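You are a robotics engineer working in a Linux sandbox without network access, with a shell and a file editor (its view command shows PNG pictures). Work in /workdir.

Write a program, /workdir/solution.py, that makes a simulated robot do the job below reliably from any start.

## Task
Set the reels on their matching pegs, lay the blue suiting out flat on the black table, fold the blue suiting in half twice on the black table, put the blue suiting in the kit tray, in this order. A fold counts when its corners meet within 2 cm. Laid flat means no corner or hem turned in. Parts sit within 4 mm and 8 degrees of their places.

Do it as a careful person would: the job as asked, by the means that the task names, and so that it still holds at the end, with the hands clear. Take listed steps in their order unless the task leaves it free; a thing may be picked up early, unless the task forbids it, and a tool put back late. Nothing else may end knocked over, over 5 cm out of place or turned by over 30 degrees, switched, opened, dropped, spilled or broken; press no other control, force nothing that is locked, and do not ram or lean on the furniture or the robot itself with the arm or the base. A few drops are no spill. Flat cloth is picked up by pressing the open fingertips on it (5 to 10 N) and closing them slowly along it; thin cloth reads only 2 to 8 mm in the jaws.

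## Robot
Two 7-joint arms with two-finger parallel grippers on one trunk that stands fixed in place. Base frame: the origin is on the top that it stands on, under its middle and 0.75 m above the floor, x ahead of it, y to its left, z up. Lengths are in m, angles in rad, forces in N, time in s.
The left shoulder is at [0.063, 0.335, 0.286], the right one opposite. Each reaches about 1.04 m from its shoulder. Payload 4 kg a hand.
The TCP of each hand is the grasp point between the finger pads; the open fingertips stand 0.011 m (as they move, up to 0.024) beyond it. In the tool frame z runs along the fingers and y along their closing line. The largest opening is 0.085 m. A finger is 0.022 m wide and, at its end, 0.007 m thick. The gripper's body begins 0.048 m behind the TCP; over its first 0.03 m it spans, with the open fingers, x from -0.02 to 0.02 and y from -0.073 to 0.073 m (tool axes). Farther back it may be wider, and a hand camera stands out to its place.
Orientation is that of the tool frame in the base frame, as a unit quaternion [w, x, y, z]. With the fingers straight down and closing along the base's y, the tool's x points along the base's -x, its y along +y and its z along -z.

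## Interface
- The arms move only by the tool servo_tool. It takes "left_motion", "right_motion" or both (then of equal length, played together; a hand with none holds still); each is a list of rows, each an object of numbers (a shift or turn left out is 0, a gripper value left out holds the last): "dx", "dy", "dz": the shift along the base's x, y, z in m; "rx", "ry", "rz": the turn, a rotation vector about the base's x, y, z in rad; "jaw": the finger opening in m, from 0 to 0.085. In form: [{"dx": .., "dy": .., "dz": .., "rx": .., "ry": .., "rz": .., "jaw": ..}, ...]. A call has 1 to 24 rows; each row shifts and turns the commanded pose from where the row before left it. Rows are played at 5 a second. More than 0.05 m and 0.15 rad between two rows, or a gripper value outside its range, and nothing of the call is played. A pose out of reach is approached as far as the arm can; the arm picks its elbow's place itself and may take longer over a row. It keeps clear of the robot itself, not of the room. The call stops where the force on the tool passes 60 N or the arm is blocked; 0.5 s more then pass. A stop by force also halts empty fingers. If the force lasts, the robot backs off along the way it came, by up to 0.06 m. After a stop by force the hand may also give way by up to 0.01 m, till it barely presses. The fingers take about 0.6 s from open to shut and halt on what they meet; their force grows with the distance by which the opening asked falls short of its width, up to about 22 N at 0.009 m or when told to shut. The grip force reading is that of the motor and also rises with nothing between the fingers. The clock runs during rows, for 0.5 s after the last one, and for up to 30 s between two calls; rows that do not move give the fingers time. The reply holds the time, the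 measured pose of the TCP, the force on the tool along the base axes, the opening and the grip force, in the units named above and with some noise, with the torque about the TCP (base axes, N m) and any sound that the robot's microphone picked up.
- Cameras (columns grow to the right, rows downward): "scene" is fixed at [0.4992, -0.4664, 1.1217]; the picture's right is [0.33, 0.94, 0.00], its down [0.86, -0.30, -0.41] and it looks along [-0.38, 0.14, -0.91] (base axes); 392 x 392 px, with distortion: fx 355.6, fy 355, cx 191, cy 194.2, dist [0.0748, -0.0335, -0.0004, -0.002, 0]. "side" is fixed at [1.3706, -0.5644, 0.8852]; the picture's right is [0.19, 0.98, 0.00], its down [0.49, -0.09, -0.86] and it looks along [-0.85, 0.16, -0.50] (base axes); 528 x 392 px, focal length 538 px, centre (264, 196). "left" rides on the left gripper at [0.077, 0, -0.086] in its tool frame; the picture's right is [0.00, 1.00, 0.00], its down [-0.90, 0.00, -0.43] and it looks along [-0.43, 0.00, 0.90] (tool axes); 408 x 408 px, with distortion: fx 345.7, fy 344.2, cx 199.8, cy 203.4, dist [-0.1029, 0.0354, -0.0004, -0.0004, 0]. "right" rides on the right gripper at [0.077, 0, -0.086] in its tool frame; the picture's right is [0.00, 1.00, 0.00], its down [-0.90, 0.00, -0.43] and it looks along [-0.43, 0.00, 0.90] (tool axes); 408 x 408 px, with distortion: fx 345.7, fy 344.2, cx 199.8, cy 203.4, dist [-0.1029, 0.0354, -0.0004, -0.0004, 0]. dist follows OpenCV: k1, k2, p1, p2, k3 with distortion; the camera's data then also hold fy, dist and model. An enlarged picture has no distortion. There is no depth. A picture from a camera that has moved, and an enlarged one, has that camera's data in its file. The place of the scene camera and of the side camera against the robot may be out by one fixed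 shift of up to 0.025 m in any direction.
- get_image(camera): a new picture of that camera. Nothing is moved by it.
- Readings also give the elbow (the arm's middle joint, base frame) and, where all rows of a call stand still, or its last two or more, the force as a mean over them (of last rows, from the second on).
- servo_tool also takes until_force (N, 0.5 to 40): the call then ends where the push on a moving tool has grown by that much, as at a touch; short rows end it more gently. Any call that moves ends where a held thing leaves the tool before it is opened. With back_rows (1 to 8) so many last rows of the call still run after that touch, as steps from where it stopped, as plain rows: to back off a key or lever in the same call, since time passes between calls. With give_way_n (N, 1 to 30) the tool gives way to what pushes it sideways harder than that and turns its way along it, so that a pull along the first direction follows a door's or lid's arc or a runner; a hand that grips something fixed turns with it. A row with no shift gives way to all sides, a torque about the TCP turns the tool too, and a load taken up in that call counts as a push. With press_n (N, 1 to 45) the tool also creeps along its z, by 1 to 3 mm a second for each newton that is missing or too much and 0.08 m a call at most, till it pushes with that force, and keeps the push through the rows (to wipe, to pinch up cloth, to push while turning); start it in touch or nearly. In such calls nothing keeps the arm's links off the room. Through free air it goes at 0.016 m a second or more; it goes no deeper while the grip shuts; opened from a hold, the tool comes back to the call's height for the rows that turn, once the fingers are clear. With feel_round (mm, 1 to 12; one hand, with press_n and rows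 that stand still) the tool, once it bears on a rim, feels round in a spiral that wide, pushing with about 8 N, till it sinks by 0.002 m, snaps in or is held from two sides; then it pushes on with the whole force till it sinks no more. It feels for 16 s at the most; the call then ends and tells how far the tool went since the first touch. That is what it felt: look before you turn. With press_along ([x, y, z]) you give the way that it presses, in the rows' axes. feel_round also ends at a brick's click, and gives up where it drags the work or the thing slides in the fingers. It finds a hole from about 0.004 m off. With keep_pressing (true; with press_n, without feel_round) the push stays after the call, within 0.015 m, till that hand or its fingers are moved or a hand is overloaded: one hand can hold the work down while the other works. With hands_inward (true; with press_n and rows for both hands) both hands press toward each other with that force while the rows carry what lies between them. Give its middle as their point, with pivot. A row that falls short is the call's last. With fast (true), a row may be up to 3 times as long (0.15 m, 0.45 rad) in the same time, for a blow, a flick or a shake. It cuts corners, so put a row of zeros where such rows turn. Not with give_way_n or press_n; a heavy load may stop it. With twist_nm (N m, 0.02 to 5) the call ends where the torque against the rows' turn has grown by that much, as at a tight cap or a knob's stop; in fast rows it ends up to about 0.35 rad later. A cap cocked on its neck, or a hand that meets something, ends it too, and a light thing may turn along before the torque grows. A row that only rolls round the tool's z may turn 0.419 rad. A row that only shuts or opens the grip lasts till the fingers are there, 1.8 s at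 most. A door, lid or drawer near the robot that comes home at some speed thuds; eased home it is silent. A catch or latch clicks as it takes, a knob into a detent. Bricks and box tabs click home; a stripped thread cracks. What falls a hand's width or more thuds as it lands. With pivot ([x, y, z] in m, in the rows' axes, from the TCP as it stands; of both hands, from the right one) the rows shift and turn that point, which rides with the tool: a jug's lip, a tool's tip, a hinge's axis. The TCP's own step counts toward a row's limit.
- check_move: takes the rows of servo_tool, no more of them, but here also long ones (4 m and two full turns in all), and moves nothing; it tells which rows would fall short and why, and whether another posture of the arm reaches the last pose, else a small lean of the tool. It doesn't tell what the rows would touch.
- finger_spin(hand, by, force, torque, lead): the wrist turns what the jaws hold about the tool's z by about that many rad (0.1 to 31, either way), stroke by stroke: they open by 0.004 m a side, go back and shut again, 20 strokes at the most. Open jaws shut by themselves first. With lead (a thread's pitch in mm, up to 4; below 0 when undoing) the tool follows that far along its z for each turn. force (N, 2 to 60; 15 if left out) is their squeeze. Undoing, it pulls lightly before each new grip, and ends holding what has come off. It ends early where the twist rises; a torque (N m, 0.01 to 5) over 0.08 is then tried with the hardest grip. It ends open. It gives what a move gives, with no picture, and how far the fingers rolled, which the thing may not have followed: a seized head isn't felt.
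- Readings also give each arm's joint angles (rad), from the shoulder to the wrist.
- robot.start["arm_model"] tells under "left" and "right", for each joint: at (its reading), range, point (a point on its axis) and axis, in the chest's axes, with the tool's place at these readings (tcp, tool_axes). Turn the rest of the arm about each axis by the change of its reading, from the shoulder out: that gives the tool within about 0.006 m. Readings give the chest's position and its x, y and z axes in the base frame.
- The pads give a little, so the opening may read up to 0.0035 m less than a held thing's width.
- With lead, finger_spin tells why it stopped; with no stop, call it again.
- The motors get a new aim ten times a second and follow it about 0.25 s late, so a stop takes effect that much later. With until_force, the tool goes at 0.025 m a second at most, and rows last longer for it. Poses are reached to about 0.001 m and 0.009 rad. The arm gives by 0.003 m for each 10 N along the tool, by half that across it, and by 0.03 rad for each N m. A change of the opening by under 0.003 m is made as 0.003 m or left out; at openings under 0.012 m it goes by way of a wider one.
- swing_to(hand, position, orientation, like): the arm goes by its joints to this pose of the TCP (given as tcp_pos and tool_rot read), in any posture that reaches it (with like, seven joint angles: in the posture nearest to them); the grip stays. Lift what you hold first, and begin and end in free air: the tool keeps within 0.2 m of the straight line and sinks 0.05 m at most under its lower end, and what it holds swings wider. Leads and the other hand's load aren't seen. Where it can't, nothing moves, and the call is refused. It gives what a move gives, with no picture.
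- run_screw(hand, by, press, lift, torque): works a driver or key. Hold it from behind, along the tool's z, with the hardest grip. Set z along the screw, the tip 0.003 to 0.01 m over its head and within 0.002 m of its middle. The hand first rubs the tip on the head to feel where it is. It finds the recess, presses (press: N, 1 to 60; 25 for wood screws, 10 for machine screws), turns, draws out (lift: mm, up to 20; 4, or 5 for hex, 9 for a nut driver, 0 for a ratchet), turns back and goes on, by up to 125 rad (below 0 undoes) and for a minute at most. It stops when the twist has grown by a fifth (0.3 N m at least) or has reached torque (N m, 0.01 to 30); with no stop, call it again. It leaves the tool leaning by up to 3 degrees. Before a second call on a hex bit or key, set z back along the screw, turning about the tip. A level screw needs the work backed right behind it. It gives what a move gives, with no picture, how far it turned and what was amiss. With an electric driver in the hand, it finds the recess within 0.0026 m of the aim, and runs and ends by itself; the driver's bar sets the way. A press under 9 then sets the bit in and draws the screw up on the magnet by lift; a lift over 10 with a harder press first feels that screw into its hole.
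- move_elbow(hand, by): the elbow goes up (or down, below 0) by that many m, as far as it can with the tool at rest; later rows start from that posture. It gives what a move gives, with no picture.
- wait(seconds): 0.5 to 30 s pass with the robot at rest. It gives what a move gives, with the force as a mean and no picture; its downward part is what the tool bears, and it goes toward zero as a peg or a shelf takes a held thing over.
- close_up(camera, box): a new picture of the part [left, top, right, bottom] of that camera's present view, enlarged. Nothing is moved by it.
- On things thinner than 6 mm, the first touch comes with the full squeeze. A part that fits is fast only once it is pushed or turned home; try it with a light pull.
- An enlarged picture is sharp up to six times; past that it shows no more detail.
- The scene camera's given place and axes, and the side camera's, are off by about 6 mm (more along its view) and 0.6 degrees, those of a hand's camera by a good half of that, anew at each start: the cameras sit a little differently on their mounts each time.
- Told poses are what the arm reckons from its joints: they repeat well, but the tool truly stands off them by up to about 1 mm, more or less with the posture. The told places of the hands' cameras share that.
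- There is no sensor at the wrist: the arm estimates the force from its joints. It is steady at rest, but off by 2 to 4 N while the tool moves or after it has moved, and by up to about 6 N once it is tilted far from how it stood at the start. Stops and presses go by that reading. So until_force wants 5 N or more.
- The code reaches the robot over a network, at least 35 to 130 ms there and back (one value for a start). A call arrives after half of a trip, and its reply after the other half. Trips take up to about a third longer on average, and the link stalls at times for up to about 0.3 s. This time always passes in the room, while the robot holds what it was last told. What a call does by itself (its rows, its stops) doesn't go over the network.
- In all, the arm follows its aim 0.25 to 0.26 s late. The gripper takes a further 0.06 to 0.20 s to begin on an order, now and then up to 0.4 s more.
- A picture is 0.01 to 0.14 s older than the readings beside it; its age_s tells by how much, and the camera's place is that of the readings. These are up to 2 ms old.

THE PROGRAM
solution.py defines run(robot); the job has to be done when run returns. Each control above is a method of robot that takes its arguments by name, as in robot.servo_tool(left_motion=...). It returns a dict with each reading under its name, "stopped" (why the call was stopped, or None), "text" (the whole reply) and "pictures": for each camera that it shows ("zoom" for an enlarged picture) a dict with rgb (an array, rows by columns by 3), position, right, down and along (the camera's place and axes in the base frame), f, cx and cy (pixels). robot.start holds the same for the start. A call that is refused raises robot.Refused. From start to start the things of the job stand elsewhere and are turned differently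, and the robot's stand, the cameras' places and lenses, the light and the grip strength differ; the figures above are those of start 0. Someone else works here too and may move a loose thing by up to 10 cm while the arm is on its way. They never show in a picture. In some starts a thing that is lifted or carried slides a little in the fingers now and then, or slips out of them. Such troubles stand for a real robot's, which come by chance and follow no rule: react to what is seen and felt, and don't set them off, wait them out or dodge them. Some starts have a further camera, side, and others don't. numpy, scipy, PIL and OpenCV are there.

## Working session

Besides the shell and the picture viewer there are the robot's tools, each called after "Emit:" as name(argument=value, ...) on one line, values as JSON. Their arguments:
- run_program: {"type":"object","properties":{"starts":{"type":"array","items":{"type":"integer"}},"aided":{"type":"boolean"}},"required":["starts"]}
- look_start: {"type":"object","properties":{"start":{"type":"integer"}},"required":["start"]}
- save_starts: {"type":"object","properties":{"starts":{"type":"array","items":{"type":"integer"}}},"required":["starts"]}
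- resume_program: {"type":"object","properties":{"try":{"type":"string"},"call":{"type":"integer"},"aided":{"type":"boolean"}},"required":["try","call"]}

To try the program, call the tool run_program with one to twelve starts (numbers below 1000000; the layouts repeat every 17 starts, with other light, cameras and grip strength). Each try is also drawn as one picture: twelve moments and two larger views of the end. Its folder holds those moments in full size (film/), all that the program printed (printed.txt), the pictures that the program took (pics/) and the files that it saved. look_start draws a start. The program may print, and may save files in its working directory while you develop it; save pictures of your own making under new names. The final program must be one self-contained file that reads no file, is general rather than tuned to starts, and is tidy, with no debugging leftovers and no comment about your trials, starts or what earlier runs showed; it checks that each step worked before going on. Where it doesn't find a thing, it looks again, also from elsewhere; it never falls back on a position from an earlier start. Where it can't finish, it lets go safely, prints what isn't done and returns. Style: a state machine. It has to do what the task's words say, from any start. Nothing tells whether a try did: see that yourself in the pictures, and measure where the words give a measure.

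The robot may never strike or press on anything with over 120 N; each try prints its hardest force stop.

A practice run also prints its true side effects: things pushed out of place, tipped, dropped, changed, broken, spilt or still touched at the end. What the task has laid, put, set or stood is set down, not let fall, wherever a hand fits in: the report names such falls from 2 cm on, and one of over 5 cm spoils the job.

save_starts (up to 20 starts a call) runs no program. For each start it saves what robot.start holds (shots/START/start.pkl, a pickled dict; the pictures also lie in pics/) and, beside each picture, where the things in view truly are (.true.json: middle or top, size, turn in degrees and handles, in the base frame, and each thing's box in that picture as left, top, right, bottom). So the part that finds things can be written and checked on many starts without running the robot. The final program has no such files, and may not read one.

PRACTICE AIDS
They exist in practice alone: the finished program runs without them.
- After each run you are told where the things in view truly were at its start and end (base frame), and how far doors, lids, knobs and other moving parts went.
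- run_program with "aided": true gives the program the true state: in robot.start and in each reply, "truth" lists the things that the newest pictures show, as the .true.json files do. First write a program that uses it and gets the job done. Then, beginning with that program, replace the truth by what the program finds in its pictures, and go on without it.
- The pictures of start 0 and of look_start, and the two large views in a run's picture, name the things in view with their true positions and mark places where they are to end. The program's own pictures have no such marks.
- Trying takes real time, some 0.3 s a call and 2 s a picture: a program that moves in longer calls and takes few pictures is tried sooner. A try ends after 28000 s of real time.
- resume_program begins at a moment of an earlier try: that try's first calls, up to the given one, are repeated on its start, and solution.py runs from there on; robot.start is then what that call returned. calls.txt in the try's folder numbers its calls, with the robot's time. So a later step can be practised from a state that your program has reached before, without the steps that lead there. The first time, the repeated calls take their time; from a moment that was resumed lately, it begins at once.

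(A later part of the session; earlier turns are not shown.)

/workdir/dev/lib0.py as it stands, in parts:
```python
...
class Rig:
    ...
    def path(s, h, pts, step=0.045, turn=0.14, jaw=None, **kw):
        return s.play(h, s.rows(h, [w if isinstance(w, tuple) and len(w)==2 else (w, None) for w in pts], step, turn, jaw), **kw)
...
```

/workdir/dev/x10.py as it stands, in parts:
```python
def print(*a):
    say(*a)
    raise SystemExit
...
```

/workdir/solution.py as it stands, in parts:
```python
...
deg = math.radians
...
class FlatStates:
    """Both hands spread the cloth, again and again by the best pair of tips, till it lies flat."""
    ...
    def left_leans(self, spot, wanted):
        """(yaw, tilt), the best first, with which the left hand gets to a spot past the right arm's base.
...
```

```bash
cd /workdir; sed -n '/in tray/,$p' runs/062_start561/log.txt | cut -c1-200 | tail -32; cat dev/f3.py; python3 dev/f3.py 062 | cut -c1-200
```

```text
  packet [0.159, 0.14, 0.136, 0.138] [0.011, 0.006, 0.009] 0.232 t 610.2
   T tray [[261, -146, 5], [252, -154, 5], [247, -152, 7], [253, -155, 6]] open 0.24 top 0.028 rel [[8, 6, -1], [-1, -2, -1], [-6, 0, 1], [0, -3, 0]] max 15
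  in tray [[-0.107, 0.076], [-0.094, -0.081], [0.042, -0.056], [0.032, 0.081]] [-0.005, -0.003]
   T packet [[261, -146, 5], [252, -154, 5], [247, -152, 7], [253, -155, 6]] open 0.24 top 0.028 rel [[8, 6, -1], [-1, -2, -1], [-6, 0, 1], [0, -3, 0]] max 15
  packet [0.158, 0.138, 0.137, 0.14] [0.01, 0.005, 0.006] 0.232 t 610.2
   T tray [[261, -146, 5], [252, -154, 5], [247, -152, 7], [253, -155, 6]] open 0.24 top 0.028 rel [[8, 6, -1], [-1, -2, -1], [-6, 0, 1], [0, -3, 0]] max 15
  in tray [[-0.108, 0.077], [-0.094, -0.082], [0.042, -0.052], [0.029, 0.086]] [-0.007, -0.004]
   T packet [[261, -146, 5], [252, -154, 5], [247, -152, 7], [253, -155, 6]] open 0.24 top 0.028 rel [[8, 6, -1], [-1, -2, -1], [-6, 0, 1], [0, -3, 0]] max 15
  packet [0.159, 0.139, 0.138, 0.138] [0.011, 0.005, 0.01] 0.233 t 610.2
look 52 open 0.24 top 0.028 [[252, -154, 5], [261, -146, 5], [253, -155, 6], [247, -152, 7]]
   T tray [[261, -146, 5], [252, -154, 5], [247, -152, 7], [253, -155, 6]] open 0.24 top 0.028 rel [[8, 6, -1], [-1, -2, -1], [-6, 0, 1], [0, -3, 0]] max 15
  in tray [[-0.104, 0.071], [-0.091, -0.085], [0.043, -0.057], [0.032, 0.076]] [-0.001, -0.001]
   T packet [[261, -146, 5], [252, -154, 5], [247, -152, 7], [253, -155, 6]] open 0.24 top 0.028 rel [[8, 6, -1], [-1, -2, -1], [-6, 0, 1], [0, -3, 0]] max 15
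  packet [0.157, 0.137, 0.133, 0.137] [0.01, 0.006, 0.007] 0.224 t 622.4
  pull [0.0017]
look 53 open 0.3 top 0.031 [[227, -646, 0], [254, -661, 0], [242, -537, 4], [236, -519, 13]]
  quad [0.146, 0.173, 0.249, 0.146] 0.014 dents [] area 0.287 margin 0.039 False
  pair score 0.242 hem 0.49 [0.5, 0.3] False best 0.242 facing [-0.8, -0.6] stalls 0 left [0.175, -0.556] [90.0, 38.0]
  spread [0.002, 0.0017] span 0.102 False t 680.9
look 54 open 0.31 top 0.033 [[354, -602, 1], [362, -627, 1], [263, -598, 0], [271, -498, 0]]
draw_back: too little of the suiting lies on the table 693.5
   T trouble [[362, -627, 1], [354, -602, 1], [271, -498, 0], [263, -598, 0]] open 0.31 top 0.033 
look 55 open 0.22 top 0.051 [[235, -587, 0], [226, -571, 0], [155, -544, 0], [233, -456, 0]]
  quad [0.144, 0.124, 0.141, 0.153] 0.019 dents [] area 0.205 margin 0.051 False
  pull [0.002]
look 56 open 0.37 top 0.03 [[307, -414, 0], [219, -535, 5], [319, -612, 0], [173, -619, 0]]
  quad [0.142, 0.317, 0.155, 0.156] 0.028 dents [] area 0.35 margin 0.037 False
  pair score 0.221 hem 0.26 [0.0, 0.3] False best 0.221 facing [1.0, -0.2] stalls 0 left [0.304, -0.444] [82.0, 22.0]
  spread [0.0025, 0.002] span 0.249 False t 748.4
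look 57 open 0.08 top 0.031 [[374, -471, 18], [439, -539, -59], [376, -535, -261], [364, -549, -166]]
  back [-0.03, 0.0]
{'locate_tray': 1, 'survey_tray': 4, 'take_reel': 4, 'set_reel': 4, 'judge_spread': 13, 'pull_open': 3, 'spread': 6, 'draw_back': 6, 'draw_in': 3, 'swivel': 2, 'gauge_camera': 1, 'feel_edge': 1, 'push
# lower hem through each fold: out = length beyond the table's edge (mm), right/left
import sys,glob,re
import numpy as np
def C(m): return np.array(eval(m[m.index('[['):m.index(']]')+2]))
def out(c): return int(round(np.sign(c[0]-380)*np.hypot(c[0]-380,min(c[2],0))))
for run in sys.argv[1:]:
  for r in sorted(glob.glob('/workdir/runs/'+run+'*')):
    T=open(r+'/log.txt').read().split('\n'); o=''
    for i,l in enumerate(T):
        if l.startswith('   T hang') and any('T back' in m for m in T[i:i+3]):
            c=C(l); low=np.argsort(c[:,2])[:2]; up=np.argsort(c[:,2])[2:]
            low=low[np.argsort(c[low,1])]; up=up[np.argsort(c[up,1])]
            o+=' || F%d'%(1 if np.ptp(c[:,1])>220 else 2)
            for m in T[i+1:i+16]:
                t=m.split()[1] if m.startswith('   T') else ''
                if t in('look','laid'): o+=' %s%d,%d'%(t[:2],*[out(C(m)[k]) for k in low])
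                if m.startswith('  hem'): o+=' (%s)'%','.join(str(int(v[0]-380)) if v else '-' for v in list(eval(m[5:]).values())[::-1])
                if t=='left': o+=' up%d,%d'%tuple(out(C(m)[k]) for k in up); break
    print(r[-3:],o)
551  || F1 (13,12) lo20,14 (0,-5) lo4,-5 la5,-2 up3,-10 || F2 (11,3) lo13,15 (-9,-17) lo-8,-6 la-6,-5 up-3,-7
552  || F1 (9,10) lo27,25 (7,9) lo28,27 (9,11) lo16,13 la15,14 up9,10 || F2 (2,3) lo-8,3 la-1,10 up1,3
553  || F1 (10,11) lo30,20 (9,-3) lo9,-2 (-4,-14) lo-5,-13 la-4,-9 up-7,-19 || F2 (-25,-26) lo-25,-29 la-23,-28 up-18,-18
554  || F1 (10,-12) lo9,-15 (4,-20) lo3,-22 la6,-18 up-4,-19 || F2 (-2,0) lo-5,-8 la-2,-5 up-3,0
555  || F1 (14,12) lo20,14 (2,2) lo7,2 la28,12 up3,-9 || F1 (12,10) lo18,9 (-4,-8) lo1,-9 la3,-4 up-2,-8 || F2 (-12,-4) lo-12,-10 la-11,-8 up-8,-11
556  || F1 (12,15) lo20,16 (-5,-6) lo-1,-7 la2,-7 up-1,-9 || F2 (-2,0) lo-14,1 la-5,9 up1,4
557  || F1 (11,-29) lo12,-50 (3,-40) lo4,-57 la16,-49 up2,-38
558  || F1 (12,9) lo19,14 (4,-1) lo7,-1 la14,0 up5,-11 || F2 (-21,-19) lo-23,-22 la-20,-19 up-15,-24
559  || F1 (14,12) lo26,11 (-2,-12) lo0,-14 la2,-14 up-1,-17 || F2 (-8,-6) lo-19,-8 la-11,-1 up-6,-8
560  || F1 (15,10) lo25,21 (-2,-8) lo0,-8 la-1,-6 up0,-11 || F2 (-27,-27) lo-25,-25 la-24,-24 up-22,-26
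561  || F1 (7,10) lo15,14 (-4,-2) lo3,0 la2,2 up-2,-1 || F2 (-2,-2) lo-5,2 la0,8 up2,2
562  || F1 (9,-12) lo12,-14 (-1,-21) lo1,-23 la3,-20 up-2,-18 || F2 (2,-1) lo3,0 la8,5 up3,8
```

```bash
cd /workdir; cat dev/seq.sh; bash dev/seq.sh 062 | cut -c1-900; cat dev/js.py
```

```text
#!/bin/bash
# usage: seq.sh run : one line per start of what happened
for d in /workdir/runs/$1_*; do echo -n "${d##*start}: "; awk '/^look/{o=$4} /  quad/{printf "%s ", o} /  pull/{printf "P "} /  swivel/{printf "SW "} /  smooth/{printf "M "} /  draw in/{printf "D "} /FLAT/{printf "FLAT "} /  spread/{printf ($6=="True"||$7=="True")?"W ":"s "} /^[a-z_]+: /{printf "<%s> ",substr($0,1,44)} /T strip/{if(!k){match($0,/R \[.*/); printf "%s ", substr($0,RSTART)}; k=1} /T flat/{k=0} /T packet/{printf "pk%s ",$NF} END{printf "t=%s",$NF}' $d/log.txt | tr -d ','; echo; done
551: 0.29 P 0.55 s 0.97 W 0.99 FLAT R [-2 -2 1] L [-8 -1 1] pk8 pk7 t=463.4
552: 0.27 P 0.69 s 0.99 FLAT D R [-7 -3 1] L [-4 0 1] D pk14 pk16 pk16 pk16 pk16 P 0.34 s <draw_back: too little of the suiting lies on> 0.24 P 0.28 s 0.44 s 0.51 s 0.73 SW 0.65 W 0.98 FLAT t=763.4
553: 0.28 P 0.68 s 0.39 P 0.53 <spread: stopped in row 13 (left hand): the h> 0.23 P 0.37 s 0.67 SW 0.65 W 0.98 M 0.98 W 0.95 s 0.95 W 1.0 FLAT <push_out: the left hand fell short of its po> 1.0 FLAT R [-3 3 4] L [-11 2 0] pk18 t=764.8
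554: 0.3 P 0.78 W 0.91 s D 0.99 M 0.99 SW 0.99 M 0.99 W 1.0 M 1.0 FLAT R [-10 1 9] L [-1 -1 1] D pk6 pk7 t=577.0
555: 0.27 P 0.52 W 1.0 FLAT D R [-26 -9 1] L [-23 -8 2] P 0.51 W D 0.94 W 0.98 FLAT R [-5 -2 1] L [-4 -3 1] pk6 pk7 t=596.3
556: 0.28 P 0.51 s 0.99 FLAT R [-3 6 1] L [-2 5 0] D pk18 pk37 pk37 pk37 pk37 t=458.9
557: 0.28 P 0.55 s 0.75 SW 0.74 W 0.97 M 0.97 W 0.98 M 0.98 M 0.98 SW 0.97 M 0.98 M 0.98 W 1.0 M 0.99 M 0.99 SW 0.98 M 0.99 M 0.99 W 1.0 M 0.99 W 1.0 M 1.0 W 0.95 FLAT D R [-14 -7 -8] L [14 9 7] t=769.9
558: 0.28 P 0.55 s 0.98 FLAT D R [-9 -1 1] L [-11 -7 4] pk15 pk18 t=411.6
559: 0.32 P 0.64 s 0.94 W 0.95 SW 0.88 s 0.99 FLAT R [-3 0 1] L [-3 -7 1] pk16 pk54 pk54 pk54 pk54 P 0.27 s <draw_back: too little of the suiting lies on> 0.21 P 0.29 s <draw_back: too little of the suiting lies on> 0.28 P 0.26 s <draw_back: too little of the suiting lies on> 0.26 P t=780.8
560: <set_reel: the reel has slid in the fingers 5> <set_reel: the reel has slid in the fingers 9> <set_reel: the reel has slid in the fingers 1> 0.35 P 0.71 W 0.95 M 0.96 M 0.96 SW 0.95 s D 0.96 M 0.96 M 0.97 SW 0.98 M 0.98 W 1.0 FLAT R [1 1 1] L [-5 -1 1] pk6 pk9 t=717.7
561: 0.33 P 0.71 s D 0.9 s D 0.89 SW 0.79 W 0.92 SW 0.92 s 0.99 FLAT R [-4 0 1] L [-3 2 1] D pk13 pk15 pk15 pk15 pk15 P 0.3 s <draw_back: too little of the suiting lies on> 0.22 P 0.37 s t=777.5
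562: 0.28 P 0.7 W 0.98 FLAT R [-4 -1 1] L [2 -6 1] D pk5 pk7 t=409.4
# usage: js.py cols scale run starts : the looks on which judge_spread decided
import sys,pickle,glob,re
sys.path.insert(0,'/workdir/dev')
from tc import *
ims=[];lab=[];cols=int(sys.argv[1])
for s in sys.argv[4].split(','):
    r='/workdir/runs/%s_start%s'%(sys.argv[3],s)
    L=pickle.load(open(r+'/log.pkl','rb')); T=open(r+'/log.txt').read().split('\n')
    for i,l in enumerate(T):
        if l.startswith('  quad'):
            nx=[m for m in T[:i] if m.startswith('look')][-1]; k=int(nx.split()[1])
            if float(nx.split()[3])<0.38 and k<19: continue
            act=T[i+1].split()[0]+(' W' if 'True' in T[i+1] else '')
            ims.append(draw(L[k],size=0.44)); lab.append('%s.%d %s %s'%(s,k,nx.split()[3],act))
    while len(ims)%cols and not os.environ.get('PACK'): ims.append(np.zeros((8,8,3),np.uint8)); lab.append('')
mont(ims,'/workdir/view/a.png',cols,float(sys.argv[2]),lab)
```

```bash
cd /workdir; cat src/50_tray_vision.py; cat dev/sub.py dev/b.sh
```

```text
# ---------------------------------------------------------------- seeing the tray, its pegs and the reels

TRAY_SIZE = np.array([0.29, 0.23])  # toward the row of pegs, and along it
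TRAY_RIM, TRAY_FLOOR, BED_SIZE = 0.022, 0.005, 0.22
PEG_ROW, PEG_PITCH, PEG_COUNT = 0.111, 0.055, 4  # the row lies that far from the tray's middle
DISC_RADIUS = 0.024  # the coloured disc under each peg
REEL_RADIUS, REEL_HEIGHT, BORE_RADIUS = 0.0175, 0.052, 0.0035
REEL_TOP = TRAY_FLOOR + REEL_HEIGHT


def shades(rgb):
    return np.log(np.asarray(rgb, np.float32) + 10)


def tint(rgb):
    """Colour without brightness."""
    s = shades(rgb)
    return np.stack([s[..., 0] - s[..., 1], s[..., 2] - s[..., 1]], -1)


def band_mean(image, mask):
    return cv2.filter2D(image, -1, mask.astype(np.float32) / mask.sum(), borderType=cv2.BORDER_REPLICATE)


class Tray:
    """The tray's middle, and the way from there to its row of pegs."""

    def __init__(self, centre, angle):
        self.centre, self.out = np.asarray(centre, float), heading(angle)
        self.along = left_of(self.out)

    def place(self, out, along):
        return self.centre + np.multiply.outer(out, self.out) + np.multiply.outer(along, self.along)

    def local(self, points):
        return (np.asarray(points) - self.centre) @ np.array([self.out, self.along]).T

    def floor_at(self, point):
        return TRAY_FLOOR if (np.abs(self.local(point)) < TRAY_SIZE / 2).all() else 0.0

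    def room(self, points):
        """How far points lie from the walls and the reels, be it in the free compartment or outside."""
        local = self.local(points)
        return np.maximum((np.abs(local) - TRAY_SIZE / 2).max(-1), BED_SIZE / 2 - np.abs(local - self.local(self.bed)).max(-1))

    @property
    def bed(self):
        """The middle of the compartment that is free for the cloth."""
        return self.place(-0.03, 0.0)

    @property
    def pegs(self):
        return self.place(PEG_ROW, (np.arange(PEG_COUNT) - (PEG_COUNT - 1) / 2) * PEG_PITCH)

    def fitted(self, numbers, points):
        """The tray moved so that the pegs of these numbers stand at these points."""
        old, new = self.pegs[numbers] @ [1, 1j], np.asarray(points) @ [1, 1j]
        turn = np.exp(1j * np.angle(np.vdot(old - old.mean(), new - new.mean()) + 1e-12))
        centre = new.mean() + (self.centre @ [1, 1j] - old.mean()) * turn
        return Tray([centre.real, centre.imag], bearing(self.out) + np.angle(turn))


def find_tray(picture, near, size):
    """Looks for the tray's light rim on the dark table; its coloured end is the one with the pegs."""
    view = TopView(picture, near, size, TRAY_RIM, 0.003)
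    light = np.where(view.seen, shades(view.rgb).mean(-1), np.median(shades(view.rgb)[view.seen]))
    warm = np.where(view.seen, np.clip(tint(view.rgb) @ [1, -1], -0.2, 0.6), 0)
    woody = (np.minimum(light, np.percentile(light, 85)) + warm).astype(np.float32)
    x, y = np.mgrid[-68:69, -68:69] * view.step
    best = (0.45, None, None)
    for angle in np.arange(0, math.pi, deg(2)):
        c, s = heading(angle)
        beyond = np.maximum(np.abs(c * x + s * y) - TRAY_SIZE[0] / 2, np.abs(c * y - s * x) - TRAY_SIZE[1] / 2)
        kernel = np.clip(-beyond / view.step, -1, 1) * (np.abs(beyond) < 0.007)
        kernel = np.where(kernel > 0, kernel / kernel[kernel > 0].sum(), -kernel / kernel[kernel < 0].sum())
        score = cv2.filter2D(woody, -1, kernel.astype(np.float32), borderType=cv2.BORDER_REPLICATE)
        if score.max() > best[0]:
            best = (score.max(), view.points(np.unravel_index(score.argmax(), score.shape)), angle)
    if best[1] is None:
        return None
    return max((Tray(best[1], best[2] + turn) for turn in (0, math.pi)), key=lambda t: np.ptp(disc_tints(picture, t), axis=0).sum())


def colours_at(picture, points):
    """The colours that a picture shows at points; nan outside of it."""
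    u, v = np.moveaxis(project(picture, points), -1, 0)
    rgb = np.asarray(picture["rgb"], np.float32)
    return np.stack([ndimage.map_coordinates(rgb[..., k], [v, u], order=1, cval=np.nan) for k in range(3)], -1)


def lifted(points, z):
    return np.concatenate([points, np.broadcast_to(z, points.shape[:-1])[..., None]], -1)


def spokes(count):
    return np.array([heading(a) for a in np.arange(count) * 2 * math.pi / count])


def disc_tints(picture, tray):
    """The discs' colours, taken near their rims, which stay in sight around a reel."""
    ring = tray.pegs[:, None] + (DISC_RADIUS - 0.003) * spokes(32)
    return np.ma.masked_invalid(tint(colours_at(picture, lifted(ring, TRAY_FLOOR)))).mean(1).filled(0.0)


def fit_circle(picture, centre, radius, z, slack):
    """The centre of a level circle within slack of a guess, or None if too little of its rim shows."""
    rays, step = spokes(72), 0.0002
    ticks = np.arange(-slack, slack + step / 2, step)
    shifts = np.stack(np.meshgrid(ticks, ticks), -1).reshape(-1, 2)
    for reach in (slack, 0.001):
        offsets = np.arange(-reach - 0.0016, reach + 0.0017, step)
        profile = shades(colours_at(picture, lifted(centre + rays[:, None] * (radius + offsets)[:, None], z)))
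        change = np.nan_to_num(ndimage.gaussian_filter(profile, (0.7, 2, 0), order=(0, 1, 0), mode=("wrap", "nearest", "nearest")))
        edge = np.linalg.norm(change - 0.7 * change.mean(-1, keepdims=True), axis=-1)  # shadows count for less
        if reach == slack:
            cells = (shifts @ rays.T - offsets[0]) / step
            votes = ndimage.map_coordinates(np.sqrt(edge), [np.broadcast_to(np.arange(len(rays)), cells.shape), cells], order=1)
            centre = centre + shifts[votes.sum(1).argmax()]
    off = offsets[4:-4][edge[:, 4:-4].argmax(1)]
    on_rim = (np.abs(off - np.median(off)) < 0.0008) & (np.abs(off) < 0.0015)
    model = np.c_[rays, np.ones(len(rays))]
    for _ in range(3):
        if on_rim.mean() < 0.4:
            return None
        fit = np.linalg.lstsq(model[on_rim], off[on_rim], rcond=None)[0]
        on_rim = np.abs(off - model @ fit) < 0.0006
    return centre + fit[:2]


def find_reels(picture, near, size, z=REEL_TOP, contrast=0.45):
    """The centres of standing reels: light round tops with a dark bore."""
    view = TopView(picture, near, size, z)
    light = blur(shades(view.rgb).mean(-1), 0.8)
    face = np.min([ndimage.shift(light, r / view.step * ray, order=1, mode="nearest") for r in (0.0065, 0.009) for ray in spokes(10)], axis=0)
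    score = blur(face - light, 0.8) * view.seen
    patch = np.moveaxis(np.mgrid[-22:23, -22:23], 0, -1) * 0.00025
    radii = (BORE_RADIUS - 0.0015, BORE_RADIUS + 0.0017, REEL_RADIUS - 0.006, REEL_RADIUS - 0.0018, REEL_RADIUS + 0.0018)
    reels = []
    for peak in np.argwhere((score == ndimage.maximum_filter(score, 15)) & (score > contrast / 2)):
        centre, high, low = view.points(peak), face[tuple(peak)], light[tuple(peak)]
        for _ in range(2):
            shade = shades(colours_at(picture, lifted(centre + patch, z))).mean(-1)
            dark = np.nan_to_num(ramp(shade, 0.8 * high + 0.2 * low, 0.5 * (high + low))) * (np.linalg.norm(patch, axis=-1) < 0.0055)
            centre = centre + np.tensordot(dark, patch, 2) / (dark.sum() + 1e-6)
        bore, lip, top, rim, beyond = (shades(colours_at(picture, lifted(centre + r * spokes(24), z))) for r in radii)
        edge, unevenness = (np.percentile(np.nan_to_num(np.linalg.norm(rim - other, axis=1)), share) for other, share in ((beyond, 70), (top, 50)))
        size = math.sqrt(dark.sum() / math.pi) * 0.00025
        if np.percentile((lip - bore).mean(1), 10) > contrast and edge > max(0.25, 4 * unevenness) and abs(size - BORE_RADIUS) < 0.001:
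            reels.append(centre)
    return reels


def thread_tints(picture, reel, reels):
    """Colour samples of the thread, from that part of a reel's side that the camera sees."""
    eye = np.asarray(picture["position"])
    turns = bearing(eye[:2] - reel) + np.linspace(-0.7, 0.7, 9)
    side = np.array([[*(reel + (REEL_RADIUS - 0.002) * heading(a)), z] for a in turns for z in np.linspace(0.014, 0.048, 12)])
    on_top = eye[:2] + (side[:, :2] - eye[:2]) * (REEL_TOP - eye[2]) / (side[:, 2:] - eye[2])
    clear = np.all([np.linalg.norm(on_top - c, axis=1) > REEL_RADIUS + 0.003 for c in reels], axis=0)
    tints = tint(colours_at(picture, side[clear]))
    return tints[np.isfinite(tints).all(1)]


def fit_mount(sightings):
    """How a hand's camera sits on its mount, so that all its sightings of a thing agree.

    Takes, for each thing, a list of (picture, point at which it shows the thing)."""
    groups = [[(p, project(p, point), point[2]) for p, point in seen] for seen in sightings if len(seen) > 1]

    def misfit(mount):
        places = [np.array([on_level(remounted(p, mount), uv, z) for p, uv, z in group]) for group in groups]
        apart = np.concatenate([(p - p.mean(0)).ravel() / 0.0004 for p in places])
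        return np.r_[apart / (1 + apart ** 2) ** 0.25, mount[:3] / 0.003, mount[3:] / deg(0.4)]

    return least_squares(lambda milli: misfit(milli / 1000), np.zeros(6), diff_step=1e-3).x / 1000 if groups else np.zeros(6)


class TraySurvey:
    """What several pictures of one hand's camera tell: its mount, the tray and the standing reels."""

    def __init__(self, pictures, near):
        trays = [find_tray(p, near, 0.6) for p in pictures]
        self.tray = trays[0]
        if self.tray is None or any(t and np.linalg.norm(t.centre - self.tray.centre) > 0.025 for t in trays):
            raise Trouble("the tray isn't where it was")
        discs, reels = [[] for _ in range(PEG_COUNT)], []
        for picture, tray in zip(pictures, trays):
            for k, peg in enumerate(tray.pegs if tray and tray.out @ self.tray.out > 0.9 else []):
                centre = fit_circle(picture, peg, DISC_RADIUS, TRAY_FLOOR, 0.005)
                discs[k] += [] if centre is None else [(picture, np.r_[centre, TRAY_FLOOR])]
            for centre in find_reels(picture, self.tray.centre, 0.56):
                known = [r for r in reels if np.linalg.norm(r[0][1][:2] - centre) < 0.02]
                reels += [] if known else [[]]
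                (known or reels)[-1].append((picture, self.at_true_height(picture, centre)))
        reels = sorted((r for r in reels if len(r) > 1), key=len, reverse=True)[:PEG_COUNT]
        self.mount = fit_mount(reels + discs)
        self.reels = [self.place(r) for r in reels]
        pegs = {k: self.place(d) for k, d in enumerate(discs) if len(d) > 1}
        pegs.update({k: r for k, p in enumerate(self.tray.pegs) for r in self.reels if np.linalg.norm(r - p) < 0.014})
        if len(pegs) < 2:
            raise Trouble("the pegs don't show")
        self.tray = self.tray.fitted(list(pegs), list(pegs.values()))
        self.pictures = [remounted(p, self.mount) for p in pictures]
        self.disc_tints = disc_tints(self.pictures[0], self.tray)
        self.threads = [np.concatenate([thread_tints(p, r, self.reels) for p in self.pictures]) for r in self.reels]

    def at_true_height(self, picture, centre):
        z = self.tray.floor_at(centre) + REEL_HEIGHT
        return np.r_[on_level(picture, project(picture, [*centre, REEL_TOP]), z), z]

    def place(self, sightings):
        return np.median([on_level(remounted(p, self.mount), project(p, point), point[2]) for p, point in sightings], axis=0)

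    def match(self, discs):
        """{peg number: place of the reel of its colour}. Thread is duller than the paint."""
        wanted = 0.4 * np.median(discs, axis=0) + 0.6 * discs
        cost = np.zeros((len(self.reels), PEG_COUNT))
        for k, (reel, thread) in enumerate(zip(self.reels, self.threads)):
            cost[k] = ((np.median(thread, axis=0) - wanted) ** 2).sum(1) if len(thread) >= 15 else 0.0
            cost[k] -= 0.05 * (np.linalg.norm(self.tray.pegs - reel, axis=1) < 0.006)
        return {int(peg): self.reels[k] for k, peg in zip(*linear_sum_assignment(cost))}
def sub(p, pairs):
    s=open(p).read()
    for a,b in pairs:
        if isinstance(a,tuple):
            i=s.index(a[0]); j=s.index(a[1],i) if a[1] else len(s); s=s[:i]+b+s[j:]
        else:
            assert s.count(a)==1,(p,a,s.count(a)); s=s.replace(a,b)
    open(p,'w').write(s)
#!/bin/bash
# usage: b.sh [extra files]  -> solution.py = src/* + extras
cd /workdir; cat src/*.py "$@" > solution.py; python -m py_compile solution.py && wc -l solution.py
```

```bash
cd /workdir; cat > dev/lr.py <<'E'
import sys; sys.path.insert(0,'/workdir')
from solution import *
class R: base={'right':np.array([0.06,-0.33])}; shoulder={'left':np.array([0.0627,0.3347,0.286])}
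j=FlatStates(); j.rig=R()
print('      '+' '.join('%5.2f'%x for x in np.arange(0.05,0.36,0.02)))
for y in np.arange(-0.46,-0.60,-0.01):
    print('%5.2f '%y+' '.join(('%2d/%2d'%(np.degrees(l[0][1]),len(l)) if l else '    .') for x in np.arange(0.05,0.36,0.02) for l in [j.left_leans(np.array([x,y]),deg(90))]))
E
python3 dev/lr.py; grep -h -B3 -A1 swivel runs/062_start557/log.txt runs/062_start560/log.txt runs/062_start554/log.txt| cut -c1-200 | grep -v "^{"
```

```text
       0.05  0.07  0.09  0.11  0.13  0.15  0.17  0.19  0.21  0.23  0.25  0.27  0.29  0.31  0.33  0.35
-0.46     .     .     . 29/ 3 22/11 22/15 22/18 22/22 22/24 22/28 22/29 22/27 22/28 29/24 29/25 29/24
-0.47     .     . 29/ 3 29/ 6 22/10 22/14 22/16 22/20 22/23 22/24 22/26 29/22 29/24 29/22 29/24 29/23
-0.48     .     . 29/ 3 29/ 6 29/ 8 22/12 22/15 22/17 22/19 29/20 29/22 29/21 29/22 29/20 29/20 29/19
-0.49     .     . 38/ 2 29/ 5 29/ 8 29/11 29/12 29/15 29/16 29/18 29/17 29/19 29/17 29/19 38/15 38/15
-0.50     . 38/ 2 29/ 5 29/ 7 29/ 9 29/12 29/12 29/13 29/15 29/17 29/16 29/17 29/16 38/13 38/13 38/14
-0.51     . 38/ 2 38/ 3 29/ 6 29/ 8 29/11 29/ 9 29/11 29/14 29/14 29/13 38/13 38/11 38/13 38/12 38/10
-0.52 46/ 1 46/ 1 38/ 3 38/ 5 38/ 6 29/ 8 29/ 8 29/10 29/10 38/ 9 38/11 38/11 38/11 38/10 38/10 46/ 8
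-0.53 46/ 1 38/ 3 46/ 1 38/ 3 38/ 5 38/ 7 38/ 6 38/ 7 38/ 9 38/ 8 38/ 9 38/ 8 38/10 38/ 8 46/ 6 46/ 5
-0.54     . 46/ 1 38/ 3 38/ 3 38/ 4 38/ 5 38/ 5 38/ 6 38/ 8 38/ 7 38/ 8 38/ 6 46/ 6 46/ 5 46/ 5 46/ 4
-0.55     . 46/ 1 46/ 2 46/ 1 38/ 3 38/ 4 38/ 4 38/ 5 38/ 6 38/ 5 46/ 4 46/ 4 46/ 4 46/ 4 46/ 4 46/ 3
-0.56     .     . 46/ 1 46/ 1 46/ 2 46/ 2 46/ 2 46/ 3 46/ 4 46/ 3 46/ 4 46/ 3 46/ 4 46/ 3 46/ 1     .
-0.57     .     . 46/ 1 46/ 1 46/ 1 46/ 2 46/ 2 46/ 2 46/ 3 46/ 2 46/ 3 46/ 2 46/ 2     .     .     .
-0.58     .     .     . 46/ 1     . 46/ 1 46/ 1 46/ 1 46/ 2 46/ 1 46/ 2     .     .     .     .     .
-0.59     .     .     .     .     .     .     .     .     .     .     .     .     .     .     .     .
  back [-0.117, 0.0]
look 19 open 0.75 top 0.021 [[116, -498, 0], [86, -652, 0], [364, -682, 0], [283, -463, 11]]
  quad [0.304, 0.232, 0.295, 0.222] 0.01 dents [] area 0.769 margin 0.0 False
  swivel -92.0
look 20 open 0.74 top 0.022 [[255, -527, 0], [101, -505, 0], [91, -781, 0], [302, -683, 8]]
--
  smooth [0.012, -0.42] 0.027 [-0.76, 0.65] [49.0, -32.0, 3.0]
look 27 open 0.98 top 0.015 [[294, -401, 0], [38, -439, 6], [23, -706, 0], [316, -686, 0]]
  quad [0.3, 0.296, 0.293, 0.296] 0.003 dents [([0.01, -0.41], 0.026)] area 0.986 margin 0.057 True
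  swivel -7.0
look 28 open 0.97 top 0.009 [[344, -494, 0], [83, -497, 8], [43, -766, 0], [338, -777, 0]]
--
  smooth [0.043, -0.427] 0.022 [-0.73, 0.68] [47.0, -32.0, 3.0]
look 34 open 0.99 top 0.009 [[334, -432, 0], [65, -450, 4], [40, -723, 0], [336, -726, 0]]
  quad [0.297, 0.297, 0.293, 0.301] 0.003 dents [([0.05, -0.43], 0.021)] area 1.001 margin 0.035 True
  swivel -1.0
look 35 open 0.98 top 0.008 [[343, -484, 0], [79, -496, 4], [46, -770, 0], [344, -778, 0]]
--
look 54 open 0.51 top 0.016 [[306, -419, 16], [292, -428, 9], [353, -697, 8], [339, -704, 0]]
   T strip [[353, -697, 8], [339, -704, 0], [306, -419, 16], [292, -428, 9]] open 0.51 top 0.016 R [-14, -7, -8] L [14, 9, 7]
  strip [0.154, 0.295, 0.149, 0.31] [0.007, 0.004, 0.001] 0.508
--
  smooth [0.031, -0.467] 0.013 [-0.8, 0.61] [53.0, -24.0, 3.0]
look 36 open 0.96 top 0.009 [[78, -753, 0], [339, -749, 0], [329, -459, 0], [39, -471, 0]]
  quad [0.282, 0.292, 0.291, 0.286] 0.004 dents [] area 0.938 margin 0.034 True
  swivel 87.0
look 37 open 0.95 top 0.011 [[323, -770, 0], [365, -517, 0], [78, -474, 0], [42, -760, 0]]
--
  smooth [0.051, -0.435] 0.025 [-0.68, 0.73] [43.0, -32.0, 3.0]
look 42 open 0.97 top 0.014 [[34, -716, 4], [62, -447, 2], [336, -435, 0], [331, -731, 0]]
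  quad [0.295, 0.293, 0.29, 0.285] 0.002 dents [([0.05, -0.43], 0.024)] area 0.943 margin 0.034 True
  swivel -0.0
look 43 open 0.98 top 0.014 [[42, -767, 4], [62, -491, 3], [344, -486, 0], [340, -779, 0]]
--
  in tray [[-0.112, 0.068], [-0.091, -0.08], [0.043, -0.056], [0.033, 0.082]] [-0.004, -0.003]
   T packet [[315, -195, 6], [315, -195, 5], [306, -193, 7], [314, -195, 7]] open 0.25 top 0.023 rel [[2, 0, 0], [2, 0, -1], [-6, 2, 1], [2, 0, 1]] max 9
  packet [0.149, 0.136, 0.138, 0.146] [0.005, 0.004, 0.005] 0.232 t 709.4
--
  smooth [0.076, -0.763] 0.013 [-0.64, -0.77] [140.0, 0.0, 3.0]
look 23 open 0.99 top 0.009 [[362, -723, 0], [86, -739, 0], [37, -466, 2], [330, -440, 0]]
  quad [0.296, 0.293, 0.297, 0.296] 0.004 dents [([0.08, -0.76], 0.014)] area 0.993 margin 0.012 True
  swivel -6.0
look 24 open 0.99 top 0.009 [[349, -773, 0], [71, -759, 0], [55, -481, 2], [343, -486, 0]]
--
  in tray [[-0.114, 0.073], [-0.099, -0.077], [0.045, -0.062], [0.033, 0.084]] [-0.004, -0.004]
   T packet [[318, -93, 7], [315, -92, 5], [311, -93, 7], [317, -89, 8]] open 0.26 top 0.015 rel [[3, -1, 0], [0, 0, -2], [-4, -1, 0], [2, 3, 1]] max 7
  packet [0.151, 0.144, 0.146, 0.148] [0.005, 0.001, 0.0] 0.248 t 568.9
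```

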